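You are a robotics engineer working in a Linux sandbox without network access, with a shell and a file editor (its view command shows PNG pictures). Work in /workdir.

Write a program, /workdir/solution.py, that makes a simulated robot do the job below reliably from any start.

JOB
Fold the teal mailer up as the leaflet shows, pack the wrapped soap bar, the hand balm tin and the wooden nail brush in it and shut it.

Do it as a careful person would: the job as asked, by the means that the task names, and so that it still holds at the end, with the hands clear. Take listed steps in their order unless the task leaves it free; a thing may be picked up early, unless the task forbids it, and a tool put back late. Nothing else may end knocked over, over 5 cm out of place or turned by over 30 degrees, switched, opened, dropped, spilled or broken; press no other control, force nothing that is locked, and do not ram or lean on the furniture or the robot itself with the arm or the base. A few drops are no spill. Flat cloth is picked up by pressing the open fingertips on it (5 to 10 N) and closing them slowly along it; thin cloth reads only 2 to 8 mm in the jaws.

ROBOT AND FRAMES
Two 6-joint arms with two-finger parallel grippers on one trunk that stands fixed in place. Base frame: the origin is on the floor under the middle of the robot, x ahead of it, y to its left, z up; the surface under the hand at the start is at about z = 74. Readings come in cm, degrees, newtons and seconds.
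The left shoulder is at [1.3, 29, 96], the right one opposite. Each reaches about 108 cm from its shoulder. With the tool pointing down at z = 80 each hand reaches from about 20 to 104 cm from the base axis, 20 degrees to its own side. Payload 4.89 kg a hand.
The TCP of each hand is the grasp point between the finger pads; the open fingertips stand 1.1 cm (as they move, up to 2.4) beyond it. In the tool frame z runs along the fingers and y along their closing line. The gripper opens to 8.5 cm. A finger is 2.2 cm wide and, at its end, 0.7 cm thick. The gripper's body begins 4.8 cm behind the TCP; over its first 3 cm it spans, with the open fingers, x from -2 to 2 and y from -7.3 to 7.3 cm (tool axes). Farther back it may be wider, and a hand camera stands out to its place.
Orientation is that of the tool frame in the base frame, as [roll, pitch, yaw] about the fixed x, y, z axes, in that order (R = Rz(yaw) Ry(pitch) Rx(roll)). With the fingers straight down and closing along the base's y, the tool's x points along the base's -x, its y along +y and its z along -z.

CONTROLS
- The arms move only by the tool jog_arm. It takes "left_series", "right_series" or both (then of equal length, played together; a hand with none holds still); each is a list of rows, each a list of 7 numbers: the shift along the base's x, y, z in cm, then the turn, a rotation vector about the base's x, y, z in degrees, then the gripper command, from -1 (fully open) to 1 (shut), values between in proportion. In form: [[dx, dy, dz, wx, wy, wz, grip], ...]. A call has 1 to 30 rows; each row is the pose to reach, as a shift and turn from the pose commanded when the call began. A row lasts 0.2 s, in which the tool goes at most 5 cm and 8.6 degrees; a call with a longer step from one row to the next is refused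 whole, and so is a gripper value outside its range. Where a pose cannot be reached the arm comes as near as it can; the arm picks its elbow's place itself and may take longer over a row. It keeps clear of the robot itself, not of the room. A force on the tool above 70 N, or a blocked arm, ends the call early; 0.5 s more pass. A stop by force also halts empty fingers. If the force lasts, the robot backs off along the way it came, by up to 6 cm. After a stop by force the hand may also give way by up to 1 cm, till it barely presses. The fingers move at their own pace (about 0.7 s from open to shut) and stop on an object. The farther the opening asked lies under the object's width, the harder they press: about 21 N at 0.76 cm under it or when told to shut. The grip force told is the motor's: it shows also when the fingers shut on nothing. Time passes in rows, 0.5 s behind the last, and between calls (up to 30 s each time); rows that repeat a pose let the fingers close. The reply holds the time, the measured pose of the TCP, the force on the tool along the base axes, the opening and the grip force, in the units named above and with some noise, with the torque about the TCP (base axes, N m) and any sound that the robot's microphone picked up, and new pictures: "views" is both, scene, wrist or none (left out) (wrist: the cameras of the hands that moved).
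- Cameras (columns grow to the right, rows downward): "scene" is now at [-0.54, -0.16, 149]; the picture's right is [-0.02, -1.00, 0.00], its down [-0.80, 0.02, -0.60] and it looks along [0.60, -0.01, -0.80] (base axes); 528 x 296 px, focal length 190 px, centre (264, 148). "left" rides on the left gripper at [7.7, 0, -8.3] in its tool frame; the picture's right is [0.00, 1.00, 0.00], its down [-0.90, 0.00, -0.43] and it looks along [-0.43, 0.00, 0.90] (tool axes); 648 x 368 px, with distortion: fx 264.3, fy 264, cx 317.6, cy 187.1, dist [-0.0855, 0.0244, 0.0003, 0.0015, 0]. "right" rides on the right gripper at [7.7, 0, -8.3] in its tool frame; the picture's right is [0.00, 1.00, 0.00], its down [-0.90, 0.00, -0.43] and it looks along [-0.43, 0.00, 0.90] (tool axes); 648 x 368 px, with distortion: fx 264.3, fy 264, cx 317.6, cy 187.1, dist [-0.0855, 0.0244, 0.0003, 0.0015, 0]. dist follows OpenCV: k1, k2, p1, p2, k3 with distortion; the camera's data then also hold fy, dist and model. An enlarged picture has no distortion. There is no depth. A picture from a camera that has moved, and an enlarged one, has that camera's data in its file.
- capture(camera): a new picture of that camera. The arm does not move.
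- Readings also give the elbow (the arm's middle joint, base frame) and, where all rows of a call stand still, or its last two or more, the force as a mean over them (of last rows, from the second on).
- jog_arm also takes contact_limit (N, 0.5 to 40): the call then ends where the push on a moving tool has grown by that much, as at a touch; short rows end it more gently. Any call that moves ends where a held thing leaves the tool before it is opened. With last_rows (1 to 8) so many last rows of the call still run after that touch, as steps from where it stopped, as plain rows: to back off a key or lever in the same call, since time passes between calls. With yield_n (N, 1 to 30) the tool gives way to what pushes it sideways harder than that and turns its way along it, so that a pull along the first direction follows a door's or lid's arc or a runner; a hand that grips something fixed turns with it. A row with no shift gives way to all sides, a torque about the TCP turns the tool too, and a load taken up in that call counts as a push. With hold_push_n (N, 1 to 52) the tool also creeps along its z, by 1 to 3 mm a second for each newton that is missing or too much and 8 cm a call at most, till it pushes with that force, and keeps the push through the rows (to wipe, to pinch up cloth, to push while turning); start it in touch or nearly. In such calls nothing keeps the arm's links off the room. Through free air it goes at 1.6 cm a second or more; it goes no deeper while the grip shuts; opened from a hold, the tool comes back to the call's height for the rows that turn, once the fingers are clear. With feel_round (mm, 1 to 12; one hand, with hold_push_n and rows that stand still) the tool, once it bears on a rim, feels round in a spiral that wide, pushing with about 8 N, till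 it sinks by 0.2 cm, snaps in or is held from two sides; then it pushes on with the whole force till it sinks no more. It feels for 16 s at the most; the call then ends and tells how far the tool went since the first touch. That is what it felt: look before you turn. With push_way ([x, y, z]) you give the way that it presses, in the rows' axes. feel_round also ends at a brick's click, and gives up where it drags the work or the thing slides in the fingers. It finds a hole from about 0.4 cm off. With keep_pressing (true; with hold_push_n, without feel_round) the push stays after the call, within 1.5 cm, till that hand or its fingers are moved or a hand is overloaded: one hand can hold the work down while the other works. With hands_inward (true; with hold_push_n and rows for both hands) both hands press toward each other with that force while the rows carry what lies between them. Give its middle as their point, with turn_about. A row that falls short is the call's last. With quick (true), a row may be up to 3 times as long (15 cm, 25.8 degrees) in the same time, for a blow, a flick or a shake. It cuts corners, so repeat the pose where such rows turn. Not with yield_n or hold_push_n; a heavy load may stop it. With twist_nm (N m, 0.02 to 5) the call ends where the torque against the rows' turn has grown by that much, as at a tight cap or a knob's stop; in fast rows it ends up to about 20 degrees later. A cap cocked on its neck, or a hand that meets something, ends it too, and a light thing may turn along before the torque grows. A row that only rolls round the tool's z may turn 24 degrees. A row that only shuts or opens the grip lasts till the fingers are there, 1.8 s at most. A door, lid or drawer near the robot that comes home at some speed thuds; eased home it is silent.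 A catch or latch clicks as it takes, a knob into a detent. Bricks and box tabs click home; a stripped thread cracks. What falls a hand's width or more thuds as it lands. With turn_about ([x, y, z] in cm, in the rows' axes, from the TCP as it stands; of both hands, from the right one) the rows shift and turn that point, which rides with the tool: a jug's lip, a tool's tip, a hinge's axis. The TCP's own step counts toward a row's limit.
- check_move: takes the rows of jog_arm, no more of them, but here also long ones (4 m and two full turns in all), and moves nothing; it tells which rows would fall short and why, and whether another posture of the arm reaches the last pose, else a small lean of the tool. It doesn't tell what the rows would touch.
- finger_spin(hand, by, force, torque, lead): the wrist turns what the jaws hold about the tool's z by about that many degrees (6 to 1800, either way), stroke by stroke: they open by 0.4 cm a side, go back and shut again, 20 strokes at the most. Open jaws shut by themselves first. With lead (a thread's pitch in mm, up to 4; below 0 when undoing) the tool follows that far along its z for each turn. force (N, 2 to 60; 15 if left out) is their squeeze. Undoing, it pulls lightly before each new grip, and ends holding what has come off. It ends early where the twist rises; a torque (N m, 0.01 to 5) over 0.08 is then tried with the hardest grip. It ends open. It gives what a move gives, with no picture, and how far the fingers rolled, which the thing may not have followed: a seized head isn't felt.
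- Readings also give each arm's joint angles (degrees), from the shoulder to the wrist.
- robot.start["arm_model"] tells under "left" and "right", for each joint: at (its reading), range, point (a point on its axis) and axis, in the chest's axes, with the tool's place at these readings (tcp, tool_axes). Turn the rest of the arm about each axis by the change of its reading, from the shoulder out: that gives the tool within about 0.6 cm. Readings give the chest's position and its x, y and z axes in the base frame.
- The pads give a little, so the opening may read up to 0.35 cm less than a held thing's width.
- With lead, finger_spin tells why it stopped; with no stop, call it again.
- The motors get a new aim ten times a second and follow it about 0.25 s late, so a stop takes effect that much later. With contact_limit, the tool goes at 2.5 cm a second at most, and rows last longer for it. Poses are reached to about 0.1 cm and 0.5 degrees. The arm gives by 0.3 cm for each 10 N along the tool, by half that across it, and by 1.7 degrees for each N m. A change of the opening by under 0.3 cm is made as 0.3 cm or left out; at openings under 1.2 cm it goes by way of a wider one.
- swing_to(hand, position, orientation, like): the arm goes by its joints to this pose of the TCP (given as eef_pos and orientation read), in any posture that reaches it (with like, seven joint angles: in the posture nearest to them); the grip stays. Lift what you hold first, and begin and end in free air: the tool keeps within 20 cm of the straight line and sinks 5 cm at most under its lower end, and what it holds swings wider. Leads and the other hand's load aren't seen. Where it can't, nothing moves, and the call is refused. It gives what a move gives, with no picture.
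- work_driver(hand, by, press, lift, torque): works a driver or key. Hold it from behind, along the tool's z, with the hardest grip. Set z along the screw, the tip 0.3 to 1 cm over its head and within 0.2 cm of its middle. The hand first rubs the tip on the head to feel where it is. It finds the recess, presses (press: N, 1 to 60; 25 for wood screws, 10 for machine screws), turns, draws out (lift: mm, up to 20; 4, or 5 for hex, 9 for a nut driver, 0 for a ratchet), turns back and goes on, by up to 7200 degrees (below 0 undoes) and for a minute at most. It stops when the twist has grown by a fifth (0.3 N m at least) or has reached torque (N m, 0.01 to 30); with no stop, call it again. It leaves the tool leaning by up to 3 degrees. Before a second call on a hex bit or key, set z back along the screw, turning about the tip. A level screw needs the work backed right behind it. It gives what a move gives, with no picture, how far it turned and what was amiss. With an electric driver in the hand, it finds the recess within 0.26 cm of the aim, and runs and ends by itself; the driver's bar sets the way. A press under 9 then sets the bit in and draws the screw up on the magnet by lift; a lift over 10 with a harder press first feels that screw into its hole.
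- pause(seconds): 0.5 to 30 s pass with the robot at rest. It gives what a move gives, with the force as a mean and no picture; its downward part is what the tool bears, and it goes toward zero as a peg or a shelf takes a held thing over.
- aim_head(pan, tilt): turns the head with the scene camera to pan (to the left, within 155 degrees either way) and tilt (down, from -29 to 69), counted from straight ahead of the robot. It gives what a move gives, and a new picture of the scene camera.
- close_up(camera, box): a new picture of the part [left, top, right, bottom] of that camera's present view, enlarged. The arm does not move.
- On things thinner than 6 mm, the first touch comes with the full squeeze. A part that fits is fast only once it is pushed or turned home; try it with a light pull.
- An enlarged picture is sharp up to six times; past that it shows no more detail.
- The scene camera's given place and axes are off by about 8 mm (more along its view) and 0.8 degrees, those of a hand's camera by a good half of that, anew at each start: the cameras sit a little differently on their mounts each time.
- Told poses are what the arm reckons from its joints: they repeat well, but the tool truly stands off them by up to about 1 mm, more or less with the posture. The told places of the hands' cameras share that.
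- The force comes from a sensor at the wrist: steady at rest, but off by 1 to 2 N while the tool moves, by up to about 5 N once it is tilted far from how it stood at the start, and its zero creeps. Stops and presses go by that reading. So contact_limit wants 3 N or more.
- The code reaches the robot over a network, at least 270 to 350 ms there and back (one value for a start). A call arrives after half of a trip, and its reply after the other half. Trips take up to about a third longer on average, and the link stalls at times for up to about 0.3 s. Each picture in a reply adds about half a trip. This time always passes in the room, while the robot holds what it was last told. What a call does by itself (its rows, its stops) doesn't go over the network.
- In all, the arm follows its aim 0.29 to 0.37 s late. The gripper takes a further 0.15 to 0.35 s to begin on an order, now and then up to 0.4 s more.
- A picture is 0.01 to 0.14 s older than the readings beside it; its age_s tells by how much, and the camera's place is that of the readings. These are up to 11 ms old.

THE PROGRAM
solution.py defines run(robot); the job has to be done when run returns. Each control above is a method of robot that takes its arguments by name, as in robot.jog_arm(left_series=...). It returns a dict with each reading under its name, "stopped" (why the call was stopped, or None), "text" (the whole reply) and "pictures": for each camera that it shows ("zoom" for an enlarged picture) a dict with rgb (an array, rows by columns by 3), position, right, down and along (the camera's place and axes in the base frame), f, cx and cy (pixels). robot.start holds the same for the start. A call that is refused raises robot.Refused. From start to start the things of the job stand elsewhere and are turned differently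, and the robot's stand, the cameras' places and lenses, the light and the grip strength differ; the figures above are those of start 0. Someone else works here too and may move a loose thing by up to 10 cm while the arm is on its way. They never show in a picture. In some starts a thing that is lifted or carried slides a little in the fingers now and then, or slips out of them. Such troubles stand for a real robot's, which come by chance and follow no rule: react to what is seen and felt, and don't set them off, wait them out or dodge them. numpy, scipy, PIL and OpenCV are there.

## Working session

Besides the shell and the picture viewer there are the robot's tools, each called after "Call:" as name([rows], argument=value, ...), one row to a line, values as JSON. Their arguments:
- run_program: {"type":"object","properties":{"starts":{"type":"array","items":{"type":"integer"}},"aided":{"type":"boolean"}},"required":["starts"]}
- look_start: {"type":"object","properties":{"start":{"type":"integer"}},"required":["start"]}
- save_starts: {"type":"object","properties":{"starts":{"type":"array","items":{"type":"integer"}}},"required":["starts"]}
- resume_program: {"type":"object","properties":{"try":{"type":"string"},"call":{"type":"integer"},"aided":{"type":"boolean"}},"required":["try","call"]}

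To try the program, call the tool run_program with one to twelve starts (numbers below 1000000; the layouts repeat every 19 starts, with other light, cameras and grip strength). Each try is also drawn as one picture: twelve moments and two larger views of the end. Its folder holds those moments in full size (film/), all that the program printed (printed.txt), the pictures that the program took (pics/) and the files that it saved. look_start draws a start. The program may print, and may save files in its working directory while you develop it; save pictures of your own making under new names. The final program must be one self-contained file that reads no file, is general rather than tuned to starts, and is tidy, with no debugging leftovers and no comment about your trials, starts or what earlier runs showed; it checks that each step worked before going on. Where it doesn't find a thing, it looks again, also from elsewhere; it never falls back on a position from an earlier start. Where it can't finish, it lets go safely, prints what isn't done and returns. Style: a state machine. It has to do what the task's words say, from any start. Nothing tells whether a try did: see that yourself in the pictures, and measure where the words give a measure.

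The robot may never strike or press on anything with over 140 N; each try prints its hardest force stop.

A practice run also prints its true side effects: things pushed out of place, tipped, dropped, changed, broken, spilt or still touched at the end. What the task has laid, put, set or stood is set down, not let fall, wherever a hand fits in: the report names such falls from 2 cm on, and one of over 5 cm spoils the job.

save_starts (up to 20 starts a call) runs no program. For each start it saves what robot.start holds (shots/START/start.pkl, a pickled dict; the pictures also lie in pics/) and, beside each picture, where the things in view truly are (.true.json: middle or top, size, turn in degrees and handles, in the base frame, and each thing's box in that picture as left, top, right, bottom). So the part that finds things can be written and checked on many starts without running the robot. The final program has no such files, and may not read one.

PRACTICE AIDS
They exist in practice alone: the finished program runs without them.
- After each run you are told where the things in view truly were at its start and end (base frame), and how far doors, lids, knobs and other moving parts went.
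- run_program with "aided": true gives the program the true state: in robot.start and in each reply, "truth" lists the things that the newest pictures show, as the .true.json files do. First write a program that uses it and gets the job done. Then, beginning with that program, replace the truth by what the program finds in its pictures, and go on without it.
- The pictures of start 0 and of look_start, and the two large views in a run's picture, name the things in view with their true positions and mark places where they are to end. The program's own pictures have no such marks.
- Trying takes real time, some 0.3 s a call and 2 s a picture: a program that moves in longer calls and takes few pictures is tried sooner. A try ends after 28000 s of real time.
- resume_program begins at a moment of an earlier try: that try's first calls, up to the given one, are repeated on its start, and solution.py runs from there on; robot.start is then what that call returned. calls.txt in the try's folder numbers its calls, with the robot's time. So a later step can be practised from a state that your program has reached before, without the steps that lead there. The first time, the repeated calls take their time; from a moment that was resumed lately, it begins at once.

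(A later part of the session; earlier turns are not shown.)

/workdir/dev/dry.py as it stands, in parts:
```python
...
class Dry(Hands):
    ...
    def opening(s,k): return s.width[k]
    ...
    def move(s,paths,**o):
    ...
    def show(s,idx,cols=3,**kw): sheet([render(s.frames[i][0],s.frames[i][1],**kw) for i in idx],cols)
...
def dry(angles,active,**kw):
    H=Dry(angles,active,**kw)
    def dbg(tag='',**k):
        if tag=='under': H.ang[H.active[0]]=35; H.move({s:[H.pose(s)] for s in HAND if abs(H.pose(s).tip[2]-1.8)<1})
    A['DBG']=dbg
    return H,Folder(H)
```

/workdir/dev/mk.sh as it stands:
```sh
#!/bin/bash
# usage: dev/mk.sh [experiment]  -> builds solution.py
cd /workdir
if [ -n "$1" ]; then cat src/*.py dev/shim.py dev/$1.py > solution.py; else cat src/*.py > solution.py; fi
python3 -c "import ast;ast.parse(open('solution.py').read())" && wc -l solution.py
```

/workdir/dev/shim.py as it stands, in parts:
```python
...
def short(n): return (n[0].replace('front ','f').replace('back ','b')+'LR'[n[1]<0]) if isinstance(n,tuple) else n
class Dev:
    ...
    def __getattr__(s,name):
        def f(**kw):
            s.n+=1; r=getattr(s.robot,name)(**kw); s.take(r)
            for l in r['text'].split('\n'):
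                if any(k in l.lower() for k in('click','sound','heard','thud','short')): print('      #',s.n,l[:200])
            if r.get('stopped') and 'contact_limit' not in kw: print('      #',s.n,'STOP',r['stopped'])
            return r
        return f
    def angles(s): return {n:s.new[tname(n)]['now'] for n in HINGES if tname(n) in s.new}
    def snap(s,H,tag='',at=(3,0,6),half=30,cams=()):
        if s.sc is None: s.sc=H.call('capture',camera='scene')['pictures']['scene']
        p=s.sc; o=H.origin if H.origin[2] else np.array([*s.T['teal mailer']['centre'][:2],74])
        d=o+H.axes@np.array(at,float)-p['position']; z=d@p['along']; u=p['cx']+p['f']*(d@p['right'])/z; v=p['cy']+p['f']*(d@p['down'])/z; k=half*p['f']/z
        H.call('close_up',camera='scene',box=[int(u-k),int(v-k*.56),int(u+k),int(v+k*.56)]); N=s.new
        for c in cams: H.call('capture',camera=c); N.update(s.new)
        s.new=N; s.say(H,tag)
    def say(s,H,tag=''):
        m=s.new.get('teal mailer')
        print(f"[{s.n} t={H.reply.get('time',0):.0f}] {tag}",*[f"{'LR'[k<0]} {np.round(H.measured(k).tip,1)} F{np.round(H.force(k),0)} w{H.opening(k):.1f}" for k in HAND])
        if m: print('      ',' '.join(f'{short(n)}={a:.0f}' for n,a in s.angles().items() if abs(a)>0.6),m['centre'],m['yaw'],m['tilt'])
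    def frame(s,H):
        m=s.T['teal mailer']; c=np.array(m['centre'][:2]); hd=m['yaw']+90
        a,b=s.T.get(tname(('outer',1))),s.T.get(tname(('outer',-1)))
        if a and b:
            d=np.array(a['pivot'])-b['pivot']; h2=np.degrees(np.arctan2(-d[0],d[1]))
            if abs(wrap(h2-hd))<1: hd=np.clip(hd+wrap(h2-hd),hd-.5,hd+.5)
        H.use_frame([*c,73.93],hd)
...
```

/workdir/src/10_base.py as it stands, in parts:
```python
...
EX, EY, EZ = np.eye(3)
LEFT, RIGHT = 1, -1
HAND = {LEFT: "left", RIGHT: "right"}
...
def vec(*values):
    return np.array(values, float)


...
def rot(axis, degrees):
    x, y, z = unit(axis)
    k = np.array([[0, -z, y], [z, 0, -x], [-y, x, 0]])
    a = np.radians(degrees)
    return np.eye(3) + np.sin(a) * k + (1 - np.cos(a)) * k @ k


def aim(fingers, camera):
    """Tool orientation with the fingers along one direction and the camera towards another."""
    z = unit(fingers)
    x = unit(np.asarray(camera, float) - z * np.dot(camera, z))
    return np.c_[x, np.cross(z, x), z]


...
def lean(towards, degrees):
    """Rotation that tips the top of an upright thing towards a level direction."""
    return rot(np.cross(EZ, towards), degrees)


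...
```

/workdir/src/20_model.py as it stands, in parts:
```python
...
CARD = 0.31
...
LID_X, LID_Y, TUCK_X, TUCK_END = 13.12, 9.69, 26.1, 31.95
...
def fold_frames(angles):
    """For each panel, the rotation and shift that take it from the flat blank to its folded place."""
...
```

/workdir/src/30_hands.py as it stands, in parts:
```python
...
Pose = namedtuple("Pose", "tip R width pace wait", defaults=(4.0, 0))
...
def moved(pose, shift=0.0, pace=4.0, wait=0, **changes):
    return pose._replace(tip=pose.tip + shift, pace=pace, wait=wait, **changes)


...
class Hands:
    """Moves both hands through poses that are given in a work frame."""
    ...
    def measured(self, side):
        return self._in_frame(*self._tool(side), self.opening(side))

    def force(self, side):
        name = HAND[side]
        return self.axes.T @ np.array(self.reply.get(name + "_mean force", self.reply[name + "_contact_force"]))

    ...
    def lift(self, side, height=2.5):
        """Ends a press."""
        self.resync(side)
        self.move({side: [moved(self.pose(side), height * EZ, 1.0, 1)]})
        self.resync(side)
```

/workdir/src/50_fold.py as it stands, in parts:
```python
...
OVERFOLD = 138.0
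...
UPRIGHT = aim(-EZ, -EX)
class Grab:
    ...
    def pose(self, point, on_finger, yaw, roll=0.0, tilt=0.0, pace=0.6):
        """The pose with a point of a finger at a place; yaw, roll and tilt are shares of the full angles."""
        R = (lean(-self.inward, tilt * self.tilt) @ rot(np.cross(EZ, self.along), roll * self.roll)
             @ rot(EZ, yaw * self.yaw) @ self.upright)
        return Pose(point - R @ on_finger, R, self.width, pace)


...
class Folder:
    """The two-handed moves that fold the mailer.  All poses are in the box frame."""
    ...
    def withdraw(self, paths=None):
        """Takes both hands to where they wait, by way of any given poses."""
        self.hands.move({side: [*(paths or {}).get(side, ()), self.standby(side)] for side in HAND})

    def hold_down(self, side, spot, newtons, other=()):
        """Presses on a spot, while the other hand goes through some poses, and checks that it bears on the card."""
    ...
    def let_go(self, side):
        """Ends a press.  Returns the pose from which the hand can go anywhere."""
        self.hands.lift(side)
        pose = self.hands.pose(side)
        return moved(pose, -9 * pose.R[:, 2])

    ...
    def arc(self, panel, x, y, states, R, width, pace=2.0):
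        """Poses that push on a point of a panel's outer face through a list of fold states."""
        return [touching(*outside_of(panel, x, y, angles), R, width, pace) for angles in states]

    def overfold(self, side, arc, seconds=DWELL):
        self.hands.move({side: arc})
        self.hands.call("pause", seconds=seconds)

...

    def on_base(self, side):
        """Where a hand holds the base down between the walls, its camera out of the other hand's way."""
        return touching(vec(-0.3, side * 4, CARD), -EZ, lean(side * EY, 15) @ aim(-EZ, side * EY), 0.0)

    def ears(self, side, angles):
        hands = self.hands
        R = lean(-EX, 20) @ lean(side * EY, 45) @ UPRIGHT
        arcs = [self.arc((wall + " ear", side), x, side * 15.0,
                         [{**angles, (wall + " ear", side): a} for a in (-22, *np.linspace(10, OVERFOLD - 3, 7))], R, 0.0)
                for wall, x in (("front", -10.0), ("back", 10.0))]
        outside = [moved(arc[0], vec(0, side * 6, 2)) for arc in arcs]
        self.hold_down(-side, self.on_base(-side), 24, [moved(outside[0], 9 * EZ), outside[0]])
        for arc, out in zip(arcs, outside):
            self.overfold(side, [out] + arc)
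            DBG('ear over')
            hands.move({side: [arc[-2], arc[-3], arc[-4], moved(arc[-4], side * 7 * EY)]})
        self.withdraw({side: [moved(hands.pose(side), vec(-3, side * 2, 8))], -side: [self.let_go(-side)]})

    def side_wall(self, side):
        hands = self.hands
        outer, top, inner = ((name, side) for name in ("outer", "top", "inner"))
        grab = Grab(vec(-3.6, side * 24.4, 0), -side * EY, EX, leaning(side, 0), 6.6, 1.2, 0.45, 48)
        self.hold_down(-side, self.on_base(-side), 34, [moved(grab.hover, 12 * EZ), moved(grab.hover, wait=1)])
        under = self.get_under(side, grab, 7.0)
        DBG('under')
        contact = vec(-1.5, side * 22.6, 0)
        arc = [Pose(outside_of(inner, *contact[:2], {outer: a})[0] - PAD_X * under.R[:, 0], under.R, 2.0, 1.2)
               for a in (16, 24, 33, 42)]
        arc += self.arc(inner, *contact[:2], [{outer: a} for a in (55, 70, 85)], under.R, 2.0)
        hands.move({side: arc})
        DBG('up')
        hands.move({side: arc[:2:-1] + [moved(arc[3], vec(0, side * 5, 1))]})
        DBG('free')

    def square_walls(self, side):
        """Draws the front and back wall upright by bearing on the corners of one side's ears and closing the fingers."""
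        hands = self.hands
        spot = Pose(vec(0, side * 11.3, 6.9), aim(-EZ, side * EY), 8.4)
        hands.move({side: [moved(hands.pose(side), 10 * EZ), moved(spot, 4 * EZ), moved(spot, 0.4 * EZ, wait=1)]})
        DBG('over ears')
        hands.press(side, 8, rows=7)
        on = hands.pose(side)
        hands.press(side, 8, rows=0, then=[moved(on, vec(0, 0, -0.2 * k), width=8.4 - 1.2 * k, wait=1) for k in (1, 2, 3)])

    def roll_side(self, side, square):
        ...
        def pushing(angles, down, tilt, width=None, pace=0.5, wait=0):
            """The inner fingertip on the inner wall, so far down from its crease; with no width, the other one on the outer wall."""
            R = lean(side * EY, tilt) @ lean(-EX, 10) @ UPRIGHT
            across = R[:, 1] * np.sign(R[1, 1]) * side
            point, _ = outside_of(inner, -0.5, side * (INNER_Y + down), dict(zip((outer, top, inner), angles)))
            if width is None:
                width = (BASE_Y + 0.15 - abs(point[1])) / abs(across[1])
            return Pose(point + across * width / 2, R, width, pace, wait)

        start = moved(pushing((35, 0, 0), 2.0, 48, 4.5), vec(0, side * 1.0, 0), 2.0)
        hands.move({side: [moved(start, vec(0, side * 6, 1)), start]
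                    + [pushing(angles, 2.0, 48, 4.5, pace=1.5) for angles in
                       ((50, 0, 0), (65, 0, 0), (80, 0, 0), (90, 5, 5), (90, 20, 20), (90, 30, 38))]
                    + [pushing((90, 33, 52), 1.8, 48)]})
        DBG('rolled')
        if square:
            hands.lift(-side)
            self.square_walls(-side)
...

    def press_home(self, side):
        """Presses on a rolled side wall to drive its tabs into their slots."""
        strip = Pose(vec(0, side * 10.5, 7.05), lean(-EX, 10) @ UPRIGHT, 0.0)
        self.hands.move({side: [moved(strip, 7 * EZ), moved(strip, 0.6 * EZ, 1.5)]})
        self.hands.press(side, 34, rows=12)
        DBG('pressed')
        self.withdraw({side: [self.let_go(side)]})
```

Call:
resume_program(try="034_start12", call=77, aided=true)

```text
start 12: the program ran to its end; ended at 334 s after 79 calls; force stops 0; side effects: none; picture: runs/047_start12/film.png
truly, at the start (base frame, cm): teal mailer middle [53.2, 3.0, 74.1], turned -87.0 degrees; wrapped soap bar middle [43.5, 34.6, 75.0], turned -22.0 degrees; teal mailer inside top [53.6, 3.0, 74.3], turned -87.0 degrees; hand balm tin middle [64.5, -27.9, 74.9], turned 95.0 degrees; wooden nail brush middle [45.6, -28.2, 75.0], turned -145.0 degrees; teal mailer left inner wall middle [52.1, 24.2, 74.1], turned to 0.0 degrees (shut 90.0, open 0.0); teal mailer left wall top middle [52.2, 20.7, 74.1], turned to 0.0 degrees (shut 90.0, open 0.0); teal mailer left back ear middle [62.2, 17.0, 74.1], turned to 0.0 degrees (shut 90.0, open 0.0); teal mailer left outer wall middle [52.4, 17.1, 74.1], turned to 0.0 degrees (shut 90.0, open 0.0); teal mailer left lid wing middle [72.3, 16.2, 74.1], turned to 0.0 degrees (shut 90.0, open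 0.0); teal mailer left front ear middle [42.7, 16.0, 74.1], turned to -0.0 degrees (shut 90.0, open 0.0); teal mailer right inner wall middle [54.3, -18.2, 74.1], turned to 0.0 degrees (shut 90.0, open 0.0); leaflet middle [87.0, -32.5, 87.3], turned -94.0 degrees; teal mailer right wall top middle [54.1, -14.7, 74.1], turned to 0.0 degrees (shut 90.0, open 0.0); teal mailer back wall middle [63.1, 3.5, 74.1], turned to -0.0 degrees (shut 90.0, open 0.0); teal mailer right outer wall middle [53.9, -11.1, 74.1], turned to 0.0 degrees (shut 90.0, open 0.0)
truly, at the end (base frame, cm): teal mailer middle [53.6, 3.0, 74.1], turned -88.0 degrees; wrapped soap bar middle [43.5, 34.6, 75.0], turned -22.0 degrees; teal mailer inside top [54.0, 3.0, 74.3], turned -88.0 degrees; hand balm tin middle [64.5, -27.9, 74.9], turned 95.0 degrees; wooden nail brush middle [45.6, -28.2, 75.0], turned -145.0 degrees; teal mailer right inner wall middle [54.2, -13.7, 78.7], turned to 1.3 degrees (shut 90.0, open 0.0); teal mailer left lid wing middle [59.3, 15.2, 87.3], turned to 22.6 degrees (shut 90.0, open 0.0); teal mailer right lid wing middle [61.1, -8.9, 87.3], turned to 0.0 degrees (shut 90.0, open 0.0); teal mailer left wall top middle [53.3, 13.5, 80.6], turned to 93.8 degrees (shut 90.0, open 0.0); teal mailer right wall top middle [54.2, -14.2, 75.2], turned to 91.6 degrees (shut 90.0, open 0.0); teal mailer right front ear middle [50.3, -8.1, 77.2], turned to 79.2 degrees (shut 90.0, open 0.0); teal mailer left front ear middle [49.7, 13.4, 77.2], turned to 89.6 degrees (shut 90.0, open 0.0); teal mailer left outer wall middle [53.3, 13.9, 77.4], turned to 89.6 degrees (shut 90.0, open 0.0); teal mailer right outer wall middle [54.1, -11.0, 74.5], turned to 5.8 degrees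 (shut 90.0, open 0.0); teal mailer left inner wall middle [53.3, 13.2, 77.4], turned to 85.6 degrees (shut 90.0, open 0.0); teal mailer right back ear middle [57.8, -8.0, 77.3], turned to 77.1 degrees (shut 90.0, open 0.0)
truly, parts that move: teal mailer left inner wall turns from 90 (shut) to 0 (open) degrees: 0 at the start, 0 to 101.9 on the way, 85.6 at the end; teal mailer left wall top turns from 90 (shut) to 0 (open) degrees: 0 at the start, 0 to 94.1 on the way, 93.8 at the end; teal mailer left back ear turns from 90 (shut) to 0 (open) degrees: 0 at the start, 0 to 109 on the way, 89.6 at the end; teal mailer left outer wall turns from 90 (shut) to 0 (open) degrees: 0 at the start, 0 to 94.9 on the way, 89.6 at the end; teal mailer left lid wing turns from 90 (shut) to 0 (open) degrees: 0 at the start, 0 to 22.7 on the way, 22.6 at the end; teal mailer left front ear turns from 90 (shut) to 0 (open) degrees: -0 at the start, -0 to 107.2 on the way, 89.6 at the end; teal mailer right inner wall turns from 90 (shut) to 0 (open) degrees: 0 at the start, -0.9 to 11.7 on the way, 1.3 at the end; teal mailer right wall top turns from 90 (shut) to 0 (open) degrees: 0 at the start, -0.3 to 154.9 on the way, 91.6 at the end
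. -0.] w0.0 R [ -5.9 -27.   20. ] F[-0.  0.  0.] w0.0
       fearL=90 wingL=23 outerL=90 topL=94 innerL=85 fearR=72 bearR=69 [53.6, 3.0, 74.1] -88.0 0
      hold -0.06651539989768285 [-6.68  1.93 26.68]
      edge felt at [ 0.11 -0.17 -0.  ] [-0.44 -5.54  1.79] [-8.2  2.3 34.4]
[51 t=288] under L [-0.3  2.9  0.5] F[-8.  2. 34.] w0.0 R [  0.2 -22.8   1.5] F[ 1. -2. -4.] w6.5
       front=88 back=88 fearL=90 bearL=90 outerL=90 topL=94 innerL=85 bearR=69 outerR=11 topR=6 innerR=6 [53.6, 3.0, 74.1] -88.0 0
[54 t=293] up L [-0.3  2.9  0.5] F[-8.  2. 34.] w0.0 R [ -1.6 -12.6  11. ] F[ 2. -1. -3.] w2.0
       front=87 back=87 fearL=90 bearL=90 outerL=90 topL=94 innerL=85 fearR=73 bearR=71 innerR=-1 [53.6, 3.0, 74.1] -88.0 0
[57 t=298] free L [-0.3  2.9  0.5] F[-8.  2. 34.] w0.0 R [ -1.5 -25.3   8.1] F[ 2. -1. -3.] w2.0
       front=87 back=87 lid=-1 fearL=90 bearL=90 wingL=23 outerL=90 topL=94 innerL=85 topR=29 innerR=-1 [53.6, 3.0, 74.1] -88.0 0
[60 t=306] rolled L [-0.3  2.9  0.5] F[-7.  2. 34.] w0.0 R [-0.5 -9.7  6.2] F[ 2. -1.  0.] w3.5
       front=88 back=88 fearL=90 bearL=90 outerL=90 topL=94 innerL=86 fearR=93 bearR=93 outerR=12 innerR=9 [53.6, 3.0, 74.1] -88.0 0
[63 t=309] out L [-0.3  2.9  0.5] F[-7.  2. 34.] w0.0 R [-0.5 -7.8  4.3] F[ 3. -3.  4.] w8.1
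       front=88 back=88 fearL=90 bearL=90 outerL=90 topL=94 innerL=86 fearR=103 bearR=103 innerR=12 [53.6, 3.0, 74.1] -88.0 0
[66 t=312] half L [-0.3  2.9  0.5] F[-7.  2. 34.] w0.0 R [-0.5 -9.   2.3] F[0. 3. 2.] w3.5
       front=88 back=88 fearL=90 bearL=90 outerL=90 topL=94 innerL=86 fearR=97 bearR=96 innerR=8 [53.6, 3.0, 74.1] -88.0 0
[69 t=316] nearly L [-0.2  2.9  0.5] F[-7.  2. 34.] w0.0 R [ -0.5 -10.2   2.4] F[2. 5. 1.] w1.2
       front=88 back=88 fearL=90 bearL=90 outerL=90 topL=94 innerL=86 fearR=96 bearR=94 innerR=7 [53.6, 3.0, 74.1] -88.0 0
[72 t=321] seated L [-0.2  2.9  0.5] F[-6.  2. 33.] w0.0 R [ -0.4 -10.1   1.9] F[-3.  5. 25.] w1.4
       front=91 back=89 fearL=90 outerL=90 topL=94 innerL=86 fearR=97 bearR=97 topR=155 innerR=8 [53.6, 3.0, 74.1] -88.0 0
[75 t=325] released L [-0.2  2.9  0.5] F[-7.  2. 34.] w0.0 R [ -0.6 -10.3  10.3] F[-1.  1.  1.] w6.0
       front=91 back=89 fearL=90 bearL=90 outerL=90 topL=94 innerL=86 fearR=79 bearR=77 innerR=1 [53.6, 3.0, 74.1] -88.0 0
[79 t=333] R wall L [-6. 27. 20.] F[ 0. -1. -0.] w0.0 R [ -6.  -26.8  19.9] F[ 0.  1. -1.] w0.0
       fearL=90 wingL=23 outerL=90 topL=94 innerL=86 fearR=79 bearR=77 outerR=6 topR=92 innerR=1 [53.6, 3.0, 74.1] -88.0 0
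```

```bash
cd /workdir && cut -c1-130 $(ls -d runs/* | tail -1)/printed.txt | sed -n '3,50p'
```

```text
[6 t=212] rolled L [-0.4  9.7  6.5] F[-2.  1.  9.] w3.5 R [-0.3 -3.   0.5] F[-7. -4. 34.] w0.0
       front=74 back=71 fearL=107 bearL=109 wingL=23 outerL=95 topL=48 innerL=12 fearR=78 bearR=77 [53.5, 2.9, 74.1] -88.0 0
[10 t=218] over ears L [-0.4  9.7  6.5] F[-1. -1.  8.] w3.5 R [ -0.  -11.3   7.4] F[-1. -1. -0.] w8.4
       fearL=107 bearL=109 wingL=23 outerL=94 topL=51 innerL=12 fearR=78 bearR=77 [53.6, 2.9, 74.1] -88.0 0
[14 t=225] drawn L [-0.4  9.9  6.3] F[0. 3. 3.] w3.4 R [  0.  -11.2   5.9] F[-1. -1.  7.] w4.9
       fearL=90 bearL=90 wingL=23 outerL=90 topL=64 innerL=9 fearR=79 bearR=77 [53.6, 2.9, 74.1] -88.0 0
[17 t=228] out L [-0.3  7.9  4.3] F[-1.  2.  4.] w8.2 R [  0.  -11.2   6. ] F[-1.  0.  8.] w4.9
       front=92 fearL=90 bearL=90 outerL=90 topL=73 innerL=20 fearR=79 bearR=78 [53.5, 2.9, 74.1] -88.0 0
      # 18 STOP stopped in row 4 (left hand): the held thing left the tool; the commanded pose is now the measured one
[21 t=232] half L [-0.5  9.2  2.3] F[ 1. -3.  0.] w3.5 R [  0.1 -11.2   5.9] F[-1.  0.  7.] w4.9
       fearL=90 bearL=90 wingL=23 outerL=89 topL=93 innerL=59 fearR=80 bearR=77 [53.6, 2.6, 74.1] -88.0 0
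      # 22 STOP stopped in row 8 (left hand): the held thing left the tool; the commanded pose is now the measured one
[25 t=238] nearly L [-0.5 10.5  2.4] F[0. 2. 1.] w1.1 R [  0.  -11.2   5.9] F[-1. -2.  7.] w4.9
       fearL=90 bearL=90 wingL=23 outerL=90 topL=78 innerL=102 fearR=72 bearR=69 [53.5, 3.0, 74.2] -88.0 0
[28 t=242] seated L [-0.5 10.5  1.1] F[-0.  3.  3.] w1.1 R [  0.  -11.2   5.9] F[-1. -1.  7.] w4.9
       front=91 fearL=90 bearL=90 outerL=90 topL=78 innerL=101 fearR=72 bearR=70 [53.5, 3.0, 74.1] -88.0 0
[31 t=247] released L [-0.5 10.5 10.4] F[-1.  0.  0.] w6.0 R [  0.  -11.2   5.9] F[-1. -2.  7.] w4.9
       fearL=90 bearL=90 wingL=23 outerL=90 topL=78 innerL=101 fearR=72 bearR=70 [53.5, 3.0, 74.1] -88.0 0
[35 t=255] L wall L [-6. 27. 20.] F[-0. -0.  0.] w0.0 R [ -6. -27.  20.] F[-1.  0.  0.] w0.0
       fearL=90 wingL=23 outerL=90 topL=79 innerL=101 fearR=72 bearR=69 [53.5, 3.0, 74.1] -88.0 0
      # 37 heard: click, click
[39 t=263] pressed L [-0.1 10.4  6.9] F[-5. -0. 28.] w0.0 R [ -6.  -27.1  20. ] F[-0.  0.  0.] w0.0
       front=88 back=88 lid=-1 fearL=90 bearL=90 wingL=23 outerL=90 topL=94 innerL=85 [53.6, 3.0, 74.1] -88.0 0
[43 t=269] L home L [-6.  26.9 20. ] F[ 0. -1. -0.] w0.0 R [ -5.9 -27.   20. ] F[-0.  0.  0.] w0.0
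       fearL=90 wingL=23 outerL=90 topL=94 innerL=85 fearR=72 bearR=69 [53.6, 3.0, 74.1] -88.0 0
      hold -0.06651539989768285 [-6.68  1.93 26.68]
      edge felt at [ 0.11 -0.17 -0.  ] [-0.44 -5.54  1.79] [-8.2  2.3 34.4]
[51 t=288] under L [-0.3  2.9  0.5] F[-8.  2. 34.] w0.0 R [  0.2 -22.8   1.5] F[ 1. -2. -4.] w6.5
       front=88 back=88 fearL=90 bearL=90 outerL=90 topL=94 innerL=85 bearR=69 outerR=11 topR=6 innerR=6 [53.6, 3.0, 74.1] -88.0 0
[54 t=293] up L [-0.3  2.9  0.5] F[-8.  2. 34.] w0.0 R [ -1.6 -12.6  11. ] F[ 2. -1. -3.] w2.0
       front=87 back=87 fearL=90 bearL=90 outerL=90 topL=94 innerL=85 fearR=73 bearR=71 innerR=-1 [53.6, 3.0, 74.1] -88.0 0
[57 t=298] free L [-0.3  2.9  0.5] F[-8.  2. 34.] w0.0 R [ -1.5 -25.3   8.1] F[ 2. -1. -3.] w2.0
       front=87 back=87 lid=-1 fearL=90 bearL=90 wingL=23 outerL=90 topL=94 innerL=85 topR=29 innerR=-1 [53.6, 3.0, 74.1] -88.0 0
[60 t=306] rolled L [-0.3  2.9  0.5] F[-7.  2. 34.] w0.0 R [-0.5 -9.7  6.2] F[ 2. -1.  0.] w3.5
       front=88 back=88 fearL=90 bearL=90 outerL=90 topL=94 innerL=86 fearR=93 bearR=93 outerR=12 innerR=9 [53.6, 3.0, 74.1] -88.0
[63 t=309] out L [-0.3  2.9  0.5] F[-7.  2. 34.] w0.0 R [-0.5 -7.8  4.3] F[ 3. -3.  4.] w8.1
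       front=88 back=88 fearL=90 bearL=90 outerL=90 topL=94 innerL=86 fearR=103 bearR=103 innerR=12 [53.6, 3.0, 74.1] -88.0 0
[66 t=312] half L [-0.3  2.9  0.5] F[-7.  2. 34.] w0.0 R [-0.5 -9.   2.3] F[0. 3. 2.] w3.5
       front=88 back=88 fearL=90 bearL=90 outerL=90 topL=94 innerL=86 fearR=97 bearR=96 innerR=8 [53.6, 3.0, 74.1] -88.0 0
[69 t=316] nearly L [-0.2  2.9  0.5] F[-7.  2. 34.] w0.0 R [ -0.5 -10.2   2.4] F[2. 5. 1.] w1.2
       front=88 back=88 fearL=90 bearL=90 outerL=90 topL=94 innerL=86 fearR=96 bearR=94 innerR=7 [53.6, 3.0, 74.1] -88.0 0
[72 t=321] seated L [-0.2  2.9  0.5] F[-6.  2. 33.] w0.0 R [ -0.4 -10.1   1.9] F[-3.  5. 25.] w1.4
       front=91 back=89 fearL=90 outerL=90 topL=94 innerL=86 fearR=97 bearR=97 topR=155 innerR=8 [53.6, 3.0, 74.1] -88.0 0
[75 t=325] released L [-0.2  2.9  0.5] F[-7.  2. 34.] w0.0 R [ -0.6 -10.3  10.3] F[-1.  1.  1.] w6.0
       front=91 back=89 fearL=90 bearL=90 outerL=90 topL=94 innerL=86 fearR=79 bearR=77 innerR=1 [53.6, 3.0, 74.1] -88.0 0
[79 t=333] R wall L [-6. 27. 20.] F[ 0. -1. -0.] w0.0 R [ -6.  -26.8  19.9] F[ 0.  1. -1.] w0.0
       fearL=90 wingL=23 outerL=90 topL=94 innerL=86 fearR=79 bearR=77 outerR=6 topR=92 innerR=1 [53.6, 3.0, 74.1] -88.0 0
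```

```bash
cd /workdir
python3 - <<'E'
s=open('src/50_fold.py').read()
a=s.index("        arc += self.arc(inner, *contact[:2]"); b=s.index("    def square_walls")
s=s[:a]+'''        arc += self.arc(inner, *contact[:2], [{outer: a} for a in (55, 70, 85)], under.R, 2.0)
        arc += self.arc(inner, contact[0], side * 19.5, [{outer: 94, top: 10, inner: 6}], under.R, 2.0)
        self.overfold(side, arc)
        DBG('up')
        hands.move({side: arc[:2:-1] + [moved(arc[3], vec(0, side * 6, 1))]})
        self.withdraw({side: [moved(arc[3], vec(0, side * 8, 8))], -side: [self.let_go(-side)]})

'''+s[b:]
a=s.index("        start = moved(pushing((35"); b=s.index("    def press_home")
s=s[:a]+'''        start = moved(pushing((33, 0, 0), 2.0, 48, 4.5), vec(0, side * 1.0, 0), 2.0)
        self.hold_down(-side, self.on_base(-side), 24, [moved(start, vec(0, side * 9, 10)), moved(start, vec(0, side * 7, 0.5))])
        hands.move({side: [start] + [pushing(angles, 2.0, 48, 4.5, 1.5) for angles in
                                     ((50, 0, 0), (65, 0, 0), (80, 0, 0), (90, 5, 5), (90, 20, 20), (90, 30, 38))]
                    + [pushing((90, 33, 52), 1.8, 48)]})
        DBG('rolled')
        if square:
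            hands.lift(-side)
            self.square_walls(-side)
            DBG('drawn')
        hands.move({side: [pushing((90, 70, 24), 2.0, 44)]
                    + [pushing((90, *angles), 5.6, tilt, pace=1.0) for *angles, tilt in
                       ((72, 24, 26), (76, 35, 15), (80, 47, 5), (84, 58, 0), (86, 68, 0))]})
        DBG('half')
        clear = self.let_go(-side)
        pinch = pushing((90, 72, 106), 5.25, 0, 1.15, 0.25, 4)
        hands.move({side: [pushing((90, 80, 88), 5.45, 0), pinch]})
        DBG('nearly')
        if hands.opening(side) < 1.5:
            hands.move({side: [moved(pinch, -0.8 * EZ, 0.2, 3)]})
        hands.move({side: [moved(pinch, 0.0, 0.3, 3, width=6.0), moved(pinch, 9 * EZ, 2.0, width=6.0)]})
        self.withdraw({side: [moved(pinch, 14 * EZ, width=6.0)], -side: [clear]})

'''+s[b:]
open('src/50_fold.py','w').write(s)
E
cat > dev/t3.py <<'E'
from dry import *
an={'front':75,'back':72,'lid':1,('wing',1):23,('outer',1):53,('outer',-1):0,('front ear',-1):78,('back ear',-1):78,('front ear',1):78,('back ear',1):78}
H,F=dry(an,[('outer',-1)],limits={('outer',-1):94}); F.side_wall(-1)
print()
an[('outer',-1)]=53
H,F=dry(an,[('outer',1),('top',1),('inner',1)],limits={('outer',1):90,('top',1):90}); F.roll_side(1,True)
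E
cd dev && python3 t3.py
```

```text
m1 f35 LR L.cam/innerL=1.3 | outerR=0(0) j5 75..89 j6 -77..-8 j5 90..90 j6 17..101 
      hold -4.440892098500626e-16 [ 0.  0. 34.]
m2 f36 R L.cam/innerL=1.2 | outerR=0(0) j5 90..90 j6 101..101 
m3 f39 R L.cam/innerL=1.2 | outerR=0(0) j5 90..90 j6 102..102 
      edge felt at [ 0.   -0.25  0.04] [-0. -7. -0.] [ 0.  0. 34.]
m4 f54 R LOW 12 L.cam/innerL=1.2 | outerR=0(0) j5 43..90 j6 62..102 
m5 f55 R LOW 12 L.cam/innerL=1.2 | outerR=16(16) j5 43..43 j6 74..74 
m6 f78 R LOW 13 R.pad/fearR=0.5 L.cam/innerL=1.2 | outerR=94(94) follower pad j5 42..43 j6 73..96 
m7 f101 R R.pad/fearR=0.5 L.cam/innerL=1.2 | outerR=52(94) j5 42..44 j6 67..96 
m8 f104 L  | outerR=52(94) j5 76..76 j6 -74..-74 
m9 f137 LR  | outerR=52(94) j5 75..90 j6 -76..-5 j5 45..90 j6 9..66 

m1 f35 RL R.cam/innerR=1.3 | outerL=53(53) topL=0(0) innerL=0(0) j5 76..90 j6 -66..6 j5 45..85 j6 -39..-8 
      hold -4.440892098500626e-16 [ 0.  0. 24.]
m2 f61 L L.follower/fearL=0.0 L.coupler/innerL=0.5 L.pad/bearL=1.1 R.cam/innerR=1.2 | outerL=90(90) topL=69(69) innerL=0(0) follower pad backing j5 41..44 j6 -35..-1 
m3 f64 R L.palm/innerL=-0.9 L.follower/topL=-0.7 L.follower/fearL=0.0 L.pad/bearL=1.1 L.spring/outerL=1.1 | outerL=53(90) topL=37(69) innerL=0(0) j5 76..76 j6 -64..-64 
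m4 f87 R L.palm/innerL=-0.9 L.follower/topL=-0.7 L.follower/fearL=0.0 R.pad/bearR=0.2 R.pad/fearR=0.3 | outerL=53(90) topL=37(69) innerL=0(0) j5 76..90 j6 -66..-64 
m5 f90 R L.palm/innerL=-0.9 L.follower/topL=-0.7 R.pad/bearR=-0.3 R.pad/fearR=-0.2 L.follower/fearL=0.0 | outerL=53(90) topL=37(69) innerL=0(0) j5 90..90 j6 -66..-66 
m6 f102 L ARMS 21 L.spring/fearL=-0.7 R.pad/bearR=-0.3 R.pad/fearR=-0.2 L.spring/outerL=0.0 L.spring/topL=0.0 | outerL=90(90) topL=90(90) innerL=63(63) palm backing pad follower coupler spring j5 44..93 j6 1..18 
m7 f105 R ARMS 22 L.palm/innerL=-1.6 L.spring/fearL=-0.7 L.coupler/topL=0.5 L.pad/bearL=0.5 R.pad/bearR=0.5 | outerL=53(90) topL=50(90) innerL=33(63) j5 90..90 j6 -66..-66 
m8 f110 L L.backing/outerL=-0.8 L.spring/fearL=-0.8 L.backing/innerL=-0.7 L.spring/topL=-0.7 L.pad/bearL=0.5 | outerL=90(90) topL=90(90) innerL=87(87) palm backing pad follower coupler spring j5 93..93 j6 16..17 
m9 f114 L L.follower/fearL=-0.7 L.spring/outerL=0.2 L.spring/topL=0.2 L.spring/innerL=0.3 L.pad/bearL=0.5 | outerL=90(90) topL=90(90) innerL=88(88) pad j5 93..93 j6 16..16 
m10 f126 L ARMS 22 L.backing/fearL=-0.1 L.spring/outerL=0.0 L.spring/topL=0.0 L.spring/innerL=0.1 L.pad/bearL=0.6 | outerL=53(90) topL=50(90) innerL=48(88) j5 93..93 j6 16..16 
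m11 f152 LR ARMS 22  | outerL=53(90) topL=50(90) innerL=48(88) j5 90..93 j6 -5..16 j5 90..90 j6 -66..9 
```

```bash
cd /workdir && python3 - <<'E'
s=open('src/50_fold.py').read()
s=s.replace("def on_base(self, side):","def on_base(self, side, y=2.8):").replace("vec(-0.3, side * 4, CARD)","vec(-0.3, side * y, CARD)")
s=s.replace("self.on_base(-side), 24, [moved(outside","self.on_base(-side, 4.0), 24, [moved(outside")
open('src/50_fold.py','w').write(s)
s=open('dev/shim.py').read()
s=s.replace("""        if m: print('      ',' '.join(f'{short(n)}={a:.0f}' for n,a in s.angles().items() if abs(a)>0.6),m['centre'],m['yaw'],m['tilt'])""",
"""        A=s.angles(); old=s.__dict__.setdefault('old',{}); ch={n:a for n,a in A.items() if abs(a-old.get(n,0))>1.2}; old.update(ch)
        if m: print('      ',' '.join(f'{short(n)}={a:.0f}' for n,a in ch.items()),m['centre'],m['yaw'],m['tilt'])""")
s=s.replace("""*[f"{'LR'[k<0]} {np.round(H.measured(k).tip,1)} F{np.round(H.force(k),0)} w{H.opening(k):.1f}" for k in HAND])""",
"""*['%s(%.1f %.1f %.1f) F(%.0f %.0f %.0f) w%.1f'%('LR'[k<0],*H.measured(k).tip,*H.force(k),H.opening(k)) for k in HAND if H.measured(k).tip[2]<19 or abs(H.measured(k).tip[1])<26],end='' if m else '\\n')""")
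s=s.replace("r['stopped'])\n","r['stopped'][:60])\n")
open('dev/shim.py','w').write(s)
E
cat > dev/x1.py <<'E'
def run(robot):
    global DBG
    D=Dev(robot); H=Hands(D); H.width={LEFT:0.0,RIGHT:0.0}; D.snap(H); D.frame(H); F=Folder(H)
    DBG=lambda tag='',**k: D.snap(H,tag,half=25)
    for s in (LEFT,RIGHT):
        F.side_wall(s); DBG('raised'); D.frame(H)
    for s in (LEFT,RIGHT):
        DBG=lambda tag='',**k: D.snap(H,tag,cams=[HAND[s]],half=22)
        F.roll_side(s,s==LEFT); DBG('wall'); D.frame(H)
        if D.angles()['outer',s]<85: return
        F.press_home(s); DBG('home'); D.frame(H)
E
dev/mk.sh x1
```

```text
589 solution.py
```

Call:
resume_program(try="034_start12", call=66, aided=true)

```text
start 12: the program ran to its end; ended at 370 s after 91 calls; force stops 0; side effects: none; picture: runs/048_start12/film.png
truly, at the start (base frame, cm): teal mailer middle [53.2, 3.0, 74.1], turned -87.0 degrees; wrapped soap bar middle [43.5, 34.6, 75.0], turned -22.0 degrees; teal mailer inside top [53.6, 3.0, 74.3], turned -87.0 degrees; hand balm tin middle [64.5, -27.9, 74.9], turned 95.0 degrees; wooden nail brush middle [45.6, -28.2, 75.0], turned -145.0 degrees; teal mailer left inner wall middle [52.1, 24.2, 74.1], turned to 0.0 degrees (shut 90.0, open 0.0); teal mailer left wall top middle [52.2, 20.7, 74.1], turned to 0.0 degrees (shut 90.0, open 0.0); teal mailer left back ear middle [62.2, 17.0, 74.1], turned to 0.0 degrees (shut 90.0, open 0.0); teal mailer left outer wall middle [52.4, 17.1, 74.1], turned to 0.0 degrees (shut 90.0, open 0.0); teal mailer left lid wing middle [72.3, 16.2, 74.1], turned to 0.0 degrees (shut 90.0, open 0.0); teal mailer left front ear middle [42.7, 16.0, 74.1], turned to -0.0 degrees (shut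 90.0, open 0.0); teal mailer right inner wall middle [54.3, -18.2, 74.1], turned to 0.0 degrees (shut 90.0, open 0.0); leaflet middle [87.0, -32.5, 87.3], turned -94.0 degrees; teal mailer right wall top middle [54.1, -14.7, 74.1], turned to 0.0 degrees (shut 90.0, open 0.0); teal mailer back wall middle [63.1, 3.5, 74.1], turned to -0.0 degrees (shut 90.0, open 0.0); teal mailer right outer wall middle [53.9, -11.1, 74.1], turned to 0.0 degrees (shut 90.0, open 0.0)
truly, at the end (base frame, cm): teal mailer middle [53.5, 2.7, 74.1], turned -88.0 degrees; wrapped soap bar middle [43.5, 34.6, 75.0], turned -22.0 degrees; teal mailer inside top [53.9, 2.7, 74.3], turned -88.0 degrees; hand balm tin middle [64.5, -27.9, 74.9], turned 95.0 degrees; wooden nail brush middle [45.6, -28.2, 75.0], turned -145.0 degrees; teal mailer left lid wing middle [59.4, 14.8, 87.3], turned to 22.6 degrees (shut 90.0, open 0.0); teal mailer right lid wing middle [61.1, -9.2, 87.3], turned to 0.0 degrees (shut 90.0, open 0.0); teal mailer right wall top middle [53.8, -7.9, 80.8], turned to 70.6 degrees (shut 90.0, open 0.0); teal mailer left wall top middle [53.1, 13.2, 80.6], turned to 93.1 degrees (shut 90.0, open 0.0); teal mailer right front ear middle [50.0, -8.0, 77.4], turned to 89.6 degrees (shut 90.0, open 0.0); teal mailer left front ear middle [49.4, 13.1, 77.4], turned to 89.6 degrees (shut 90.0, open 0.0); teal mailer right outer wall middle [53.8, -8.2, 77.4], turned to 89.6 degrees (shut 90.0, open 0.0); teal mailer left outer wall middle [53.1, 13.5, 77.4], turned to 89.6 degrees (shut 90.0, open 0.0); teal mailer right inner wall middle [53.8, -7.3, 77.7], turned to 104.7 degrees (shut 90.0, open 0.0); teal mailer left inner wall middle [53.2, 12.8, 77.4], turned to 86.2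 degrees (shut 90.0, open 0.0); teal mailer right back ear middle [57.6, -7.7, 77.4], turned to 89.6 degrees (shut 90.0, open 0.0)
truly, parts that move: teal mailer left inner wall turns from 90 (shut) to 0 (open) degrees: 0 at the start, 0 to 110.2 on the way, 86.2 at the end; teal mailer left wall top turns from 90 (shut) to 0 (open) degrees: 0 at the start, 0 to 98.6 on the way, 93.1 at the end; teal mailer left back ear turns from 90 (shut) to 0 (open) degrees: 0 at the start, -0.9 to 135.3 on the way, 89.6 at the end; teal mailer left outer wall turns from 90 (shut) to 0 (open) degrees: 0 at the start, 0 to 96 on the way, 89.6 at the end; teal mailer left lid wing turns from 90 (shut) to 0 (open) degrees: 0 at the start, 0 to 22.7 on the way, 22.6 at the end; teal mailer left front ear turns from 90 (shut) to 0 (open) degrees: -0 at the start, -0.9 to 136 on the way, 89.6 at the end; teal mailer right inner wall turns from 90 (shut) to 0 (open) degrees: 0 at the start, 0 to 105 on the way, 104.7 at the end; teal mailer right wall top turns from 90 (shut) to 0 (open) degrees: 0 at the start, -0.3 to 99.2 on the way, 70.6 at the end
182563557792296 [-6.24  1.87 27.05]
      edge felt at [ 0.06 -0.18  0.05] [-0.11 -5.97 -0.2 ] [-7.23  2.35 32.83]
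[23 t=232] under L(-0.3 1.6 0.6) F(-7 3 33) w0.0 R(0.2 -22.8 1.6) F(1 -2 -3) w6.6       outerR=11 topR=7 innerR=6 [53.6, 2.9, 74.1] -88.0 0
[26 t=241] up L(-0.3 1.6 0.6) F(-7 3 33) w0.0 R(-1.5 -10.5 8.0) F(1 -4 -0) w2.0       back=71 fearR=106 bearR=104 outerR=95 topR=8 [53.6, 2.9, 74.1] -88.0 0
[30 t=254] raised       fearR=78 bearR=77 outerR=51 topR=1 innerR=1 [53.6, 2.9, 74.1] -88.0 0
      hold -0.06966582154771661 [-4.4  -2.43 19.49]
[35 t=266] rolled L(-0.5 9.8 6.6) F(0 1 6) w3.5 R(-0.2 -1.5 0.5) F(-5 -3 23) w0.0       front=72 fearL=110 bearL=110 outerL=96 topL=43 innerL=12 [53.6, 2.9, 74.1] -88.0 0
[39 t=272] over ears L(-0.5 9.8 6.6) F(-1 1 6) w3.5 R(0.0 -11.3 7.3) F(-1 -0 -0) w8.4       topL=45 innerL=11 [53.6, 2.9, 74.1] -88.0 0
      # 41 STOP stopped in row 6 (right hand): the held thing left the tool;
[44 t=280] drawn L(-0.5 9.9 6.5) F(-0 1 2) w3.5 R(0.0 -11.3 6.0) F(-1 -1 6) w4.8       fearL=90 bearL=90 outerL=90 topL=58 innerL=8 fearR=79 bearR=78 outerR=33 [53.6, 2.7, 74.1] -88.0 0
[47 t=285] half L(-0.5 9.2 1.7) F(0 -2 2) w3.5 R(0.1 -11.3 6.0) F(-1 -0 8) w4.9       topL=99 innerL=57 [53.6, 2.6, 74.1] -88.0 0
[51 t=292] nearly L(-0.5 10.4 1.6) F(-0 -1 5) w1.2 R(0.0 -11.3 8.1) F(-0 0 -1) w4.7       topL=72 innerL=108 outerR=39 [53.5, 2.9, 74.1] -88.0 0
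      # 52 STOP stopped in row 1 (left hand): the held thing left the tool; 
[57 t=304] wall       topL=73 innerL=106 [53.5, 2.8, 74.1] -88.0 0
      # 59 heard: click, click
[61 t=312] pressed L(0.0 10.4 6.9) F(-5 0 27) w0.0       front=86 back=86 topL=94 innerL=86 [53.5, 2.8, 74.2] -88.0 0
[65 t=318] home       fearR=82 bearR=82 [53.5, 2.8, 74.1] -88.0 0
      hold -0.03433778434120516 [-4.43  1.56 20.43]
[70 t=330] rolled L(-0.3 1.8 0.6) F(-5 2 23) w0.0 R(-0.5 -9.8 6.5) F(2 -1 2) w3.5       fearR=90 bearR=90 outerR=90 topR=59 innerR=11 [53.5, 2.8, 74.1] -88.0 0
      # 71 STOP stopped in row 12 (right hand): the held thing left the tool
[74 t=336] half L(-0.3 1.8 0.6) F(-4 2 23) w0.0 R(-0.5 -9.2 1.8) F(-2 3 1) w3.5       topR=99 innerR=54 [53.5, 2.9, 74.1] -88.0 0
[78 t=343] nearly L(-0.3 1.8 2.2) F(-0 -0 -0) w0.0 R(-0.5 -10.5 1.7) F(-1 2 6) w1.4       topR=71 innerR=104 [53.5, 2.7, 74.1] -88.0 0
[83 t=354] wall        [53.5, 2.7, 74.1] -88.0 0
[87 t=362] pressed R(0.1 -10.5 7.1) F(-5 -2 28) w0.0        [53.5, 2.7, 74.1] -88.0 0
[91 t=368] home        [53.5, 2.7, 74.1] -88.0 0
```

```bash
cd /workdir
python3 - <<'E'
s=open('src/50_fold.py').read()
a=s.index("        pinch = pushing((90, 72, 106)"); b=s.index("    def press_home")
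s=s[:a]+'''        pinch = pushing((90, 72, 106), 5.25, 0, 1.15, 0.25, 1)
        hands.move({side: [pushing((90, 80, 88), 5.45, 0), pinch, moved(pinch, wait=5, width=0.3), moved(pinch, wait=4)]})
        DBG('nearly')
        hands.move({side: [moved(pinch, -0.8 * EZ, 0.2, 3)]})
        DBG('slid')
        hands.move({side: [moved(pinch, 0.0, 0.3, 3, width=6.0), moved(pinch, 9 * EZ, 2.0, width=6.0)]})
        self.withdraw({side: [moved(pinch, 14 * EZ, width=6.0)], -side: [clear]})

'''+s[b:]
s+='''
    def wing(self, side, angles):
        hands = self.hands
        wing = "wing", side
        R = lean(EX, 4) @ lean(side * EY, 45) @ UPRIGHT
        arc = self.arc(wing, 16.6, side * 13.0, [{**angles, wing: a} for a in (-25, *np.linspace(10, OVERFOLD - 2, 8))], R, 0.0, 1.5)
        outside = moved(arc[0], vec(0, side * 7, 2))
        self.hold_down(-side, self.on_base(-side, 4.0), 24, [moved(outside, vec(-8, side * 3, 4)), outside])
        self.overfold(side, arc)
        DBG('wing over')
        hands.move({side: [arc[-2], arc[-3], arc[-4], arc[-5], moved(arc[-5], side * 7 * EY)]})
        self.withdraw({-side: [self.let_go(-side)]})

    def on_rim(self, side, x=0.0):
        """Where a hand holds the finished tray down by the outer top edge of a side wall, clear of the lid."""
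        return Pose(vec(x, side * 11.45, 6.55), lean(side * EY, 30) @ aim(-EZ, side * EY), 0.0)

    def tuck(self, side, angles, slant=25):
        """Takes the tuck flap between the fingers and turns it forward about its crease."""
        hands = self.hands

        def fork(angle, width, out=0.0, pace=1.5, wait=0):
            R, t = fold_frames({**angles, "tuck": angle})["tuck"]
            fingers = rot(EZ, side * slant) @ -EX
            tool = aim(fingers, -side * EY)
            return Pose(R @ (vec(TUCK_X + 1.6, side * 3.0, CARD / 2) - out * fingers) + t, R @ tool, width, pace, wait)

        above = fork(0, 6.0, 8.0, 4.0)
        self.hold_down(-side, self.on_rim(-side, -1.5), 30, [moved(above, vec(-8, side * 5, 0)), above])
        hands.move({side: [fork(0, 6.0), fork(0, 0.6, wait=4)]})
        DBG('forked')
        turn = [fork(a, 0.6) for a in np.linspace(12, 108, 9)]
        self.overfold(side, turn)
        DBG('tuck over')
        hands.move({side: turn[:3:-1] + [fork(60, 3.0, wait=3), fork(60, 3.0, 8.0, 2.5)]})
        self.withdraw({side: [moved(hands.pose(side), vec(-5, side * 10, 0))], -side: [self.let_go(-side)]})
'''
open('src/50_fold.py','w').write(s)
E
cat > dev/t3.py <<'E'
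from dry import *
an={'front':87,'back':87,'lid':0,('wing',1):23}
for s in(1,-1): an.update({('outer',s):90,('top',s):90,('inner',s):90,('front ear',s):90,('back ear',s):90})
for s in (1,-1):
    H,F=dry(an,[('wing',s)]); F.wing(s,an); an['wing',s]=78; print()
for s in (1,-1):
    H,F=dry(an,['tuck']); F.tuck(s,an); print()
n=len(H.frames); H.show(np.linspace(20,n-25,8).astype(int),4,eye=(-50,-70,45),at=(0,0,15),f=520,size=(450,380))
E
cd dev && python3 t3.py
```

```text
m1 f35 RL R.coupler/lid=1.0 | wingL=23(23) j5 76..90 j6 -66..6 j5 48..86 j6 -27..-7 
      hold -4.440892098500626e-16 [ 0.  0. 24.]
m2 f61 L L.spring/wingL=0.2 R.coupler/lid=1.0 L.follower/lid=1.0 | wingL=133(133) pad follower j5 45..48 j6 -19..-5 
m3 f77 L R.coupler/lid=1.0 L.follower/lid=1.0 L.coupler/wingL=1.2 | wingL=75(133) j5 45..48 j6 -20..-5 
m4 f80 R R.coupler/lid=1.0 | wingL=75(133) j5 76..76 j6 -64..-64 
m5 f113 LR R.coupler/lid=1.2 | wingL=75(133) j5 50..90 j6 -19..-5 j5 76..90 j6 -66..9 

m1 f35 LR L.base/wingL=-0.4 L.coupler/lid=1.0 | wingR=0(0) j5 75..89 j6 -77..-8 j5 45..85 j6 -12..7 
      hold -4.440892098500626e-16 [ 0.  0. 24.]
m2 f61 R L.base/wingL=-0.5 R.spring/wingR=-0.1 L.coupler/lid=1.0 R.follower/lid=1.0 | wingR=133(133) pad follower spring j5 45..45 j6 -5..11 
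m3 f77 R L.base/wingL=-0.5 L.coupler/lid=1.0 R.follower/lid=1.0 R.coupler/wingR=1.2 | wingR=75(133) j5 45..45 j6 -6..10 
m4 f80 L L.base/wingL=-0.4 L.coupler/lid=1.0 | wingR=75(133) j5 76..76 j6 -74..-74 
m5 f113 LR L.base/wingL=0.0 L.coupler/lid=1.2 | wingR=75(133) j5 75..90 j6 -76..-5 j5 48..90 j6 -5..9 

m1 f29 RL R.pad/outerR=0.3 R.pad/topR=0.3 R.pad/innerR=0.7 R.pad/fearR=1.2 | tuck=0(0) j5 60..88 j6 -85..2 j5 65..89 j6 0..97 
      hold -8.881784197001252e-16 [ 0.  0. 30.]
m2 f38 L R.pad/outerR=0.1 R.pad/topR=0.1 L.spring/tuck=0.3 R.pad/innerR=0.4 R.pad/fearR=0.9 | tuck=0(0) j5 65..65 j6 97..100 
m3 f56 L LOW 3 L.spring/tuck=0.0 R.pad/outerR=0.1 R.pad/topR=0.1 R.pad/innerR=0.4 L.pad/lid=0.7 | tuck=105(105) pad backing spring j5 66..82 j6 86..101 ('BAD', 3, ('left', 16, array([ 17.,  57., 122., 278.,  81.,  87.])))
m4 f74 L LOW 3 L.spring/tuck=0.0 R.pad/outerR=0.1 R.pad/topR=0.1 R.pad/innerR=0.4 L.pad/lid=0.7 | tuck=74(130) pad backing follower spring j5 75..82 j6 86..98 ('BAD', 3, ('left', 1, array([ 17.,  57., 122., 278.,  81.,  87.])))
m5 f77 R R.pad/outerR=0.8 R.pad/topR=0.8 R.pad/innerR=1.1 | tuck=74(130) j5 61..61 j6 -78..-78 
m6 f101 LR  | tuck=74(130) j5 51..90 j6 -5..96 j5 60..90 j6 -84..9 

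m1 f29 LR L.pad/outerL=0.3 L.pad/topL=0.3 L.pad/innerL=0.7 L.pad/fearL=1.2 | tuck=0(0) j5 60..88 j6 -100..-12 j5 65..89 j6 14..107 
      hold -8.881784197001252e-16 [ 0.  0. 30.]
m2 f38 R L.pad/outerL=0.1 L.pad/topL=0.1 R.spring/tuck=0.3 L.pad/innerL=0.4 L.pad/fearL=0.9 | tuck=0(0) j5 65..65 j6 108..110 
m3 f56 R LOW 3 R.spring/tuck=0.0 L.pad/outerL=0.1 L.pad/topL=0.1 L.pad/innerL=0.4 R.pad/lid=0.7 | tuck=105(105) pad backing spring j5 67..96 j6 83..111 ('BAD', 1, ('right', 17, array([ 30.,  62., 108., 273.,  94.,  83.])))
m4 f74 R LOW 3 R.spring/tuck=0.0 L.pad/outerL=0.1 L.pad/topL=0.1 L.pad/innerL=0.4 R.pad/lid=0.7 | tuck=74(130) pad backing follower spring j5 89..96 j6 83..105 ('BAD', 1, ('right', 0, array([ 30.,  62., 108., 273.,  94.,  83.])))
m5 f77 L L.pad/outerL=0.8 L.pad/topL=0.8 L.pad/innerL=1.1 | tuck=74(130) j5 60..60 j6 -92..-92 
m6 f101 LR  | tuck=74(130) j5 60..90 j6 -98..-5 j5 64..90 j6 9..104 
```

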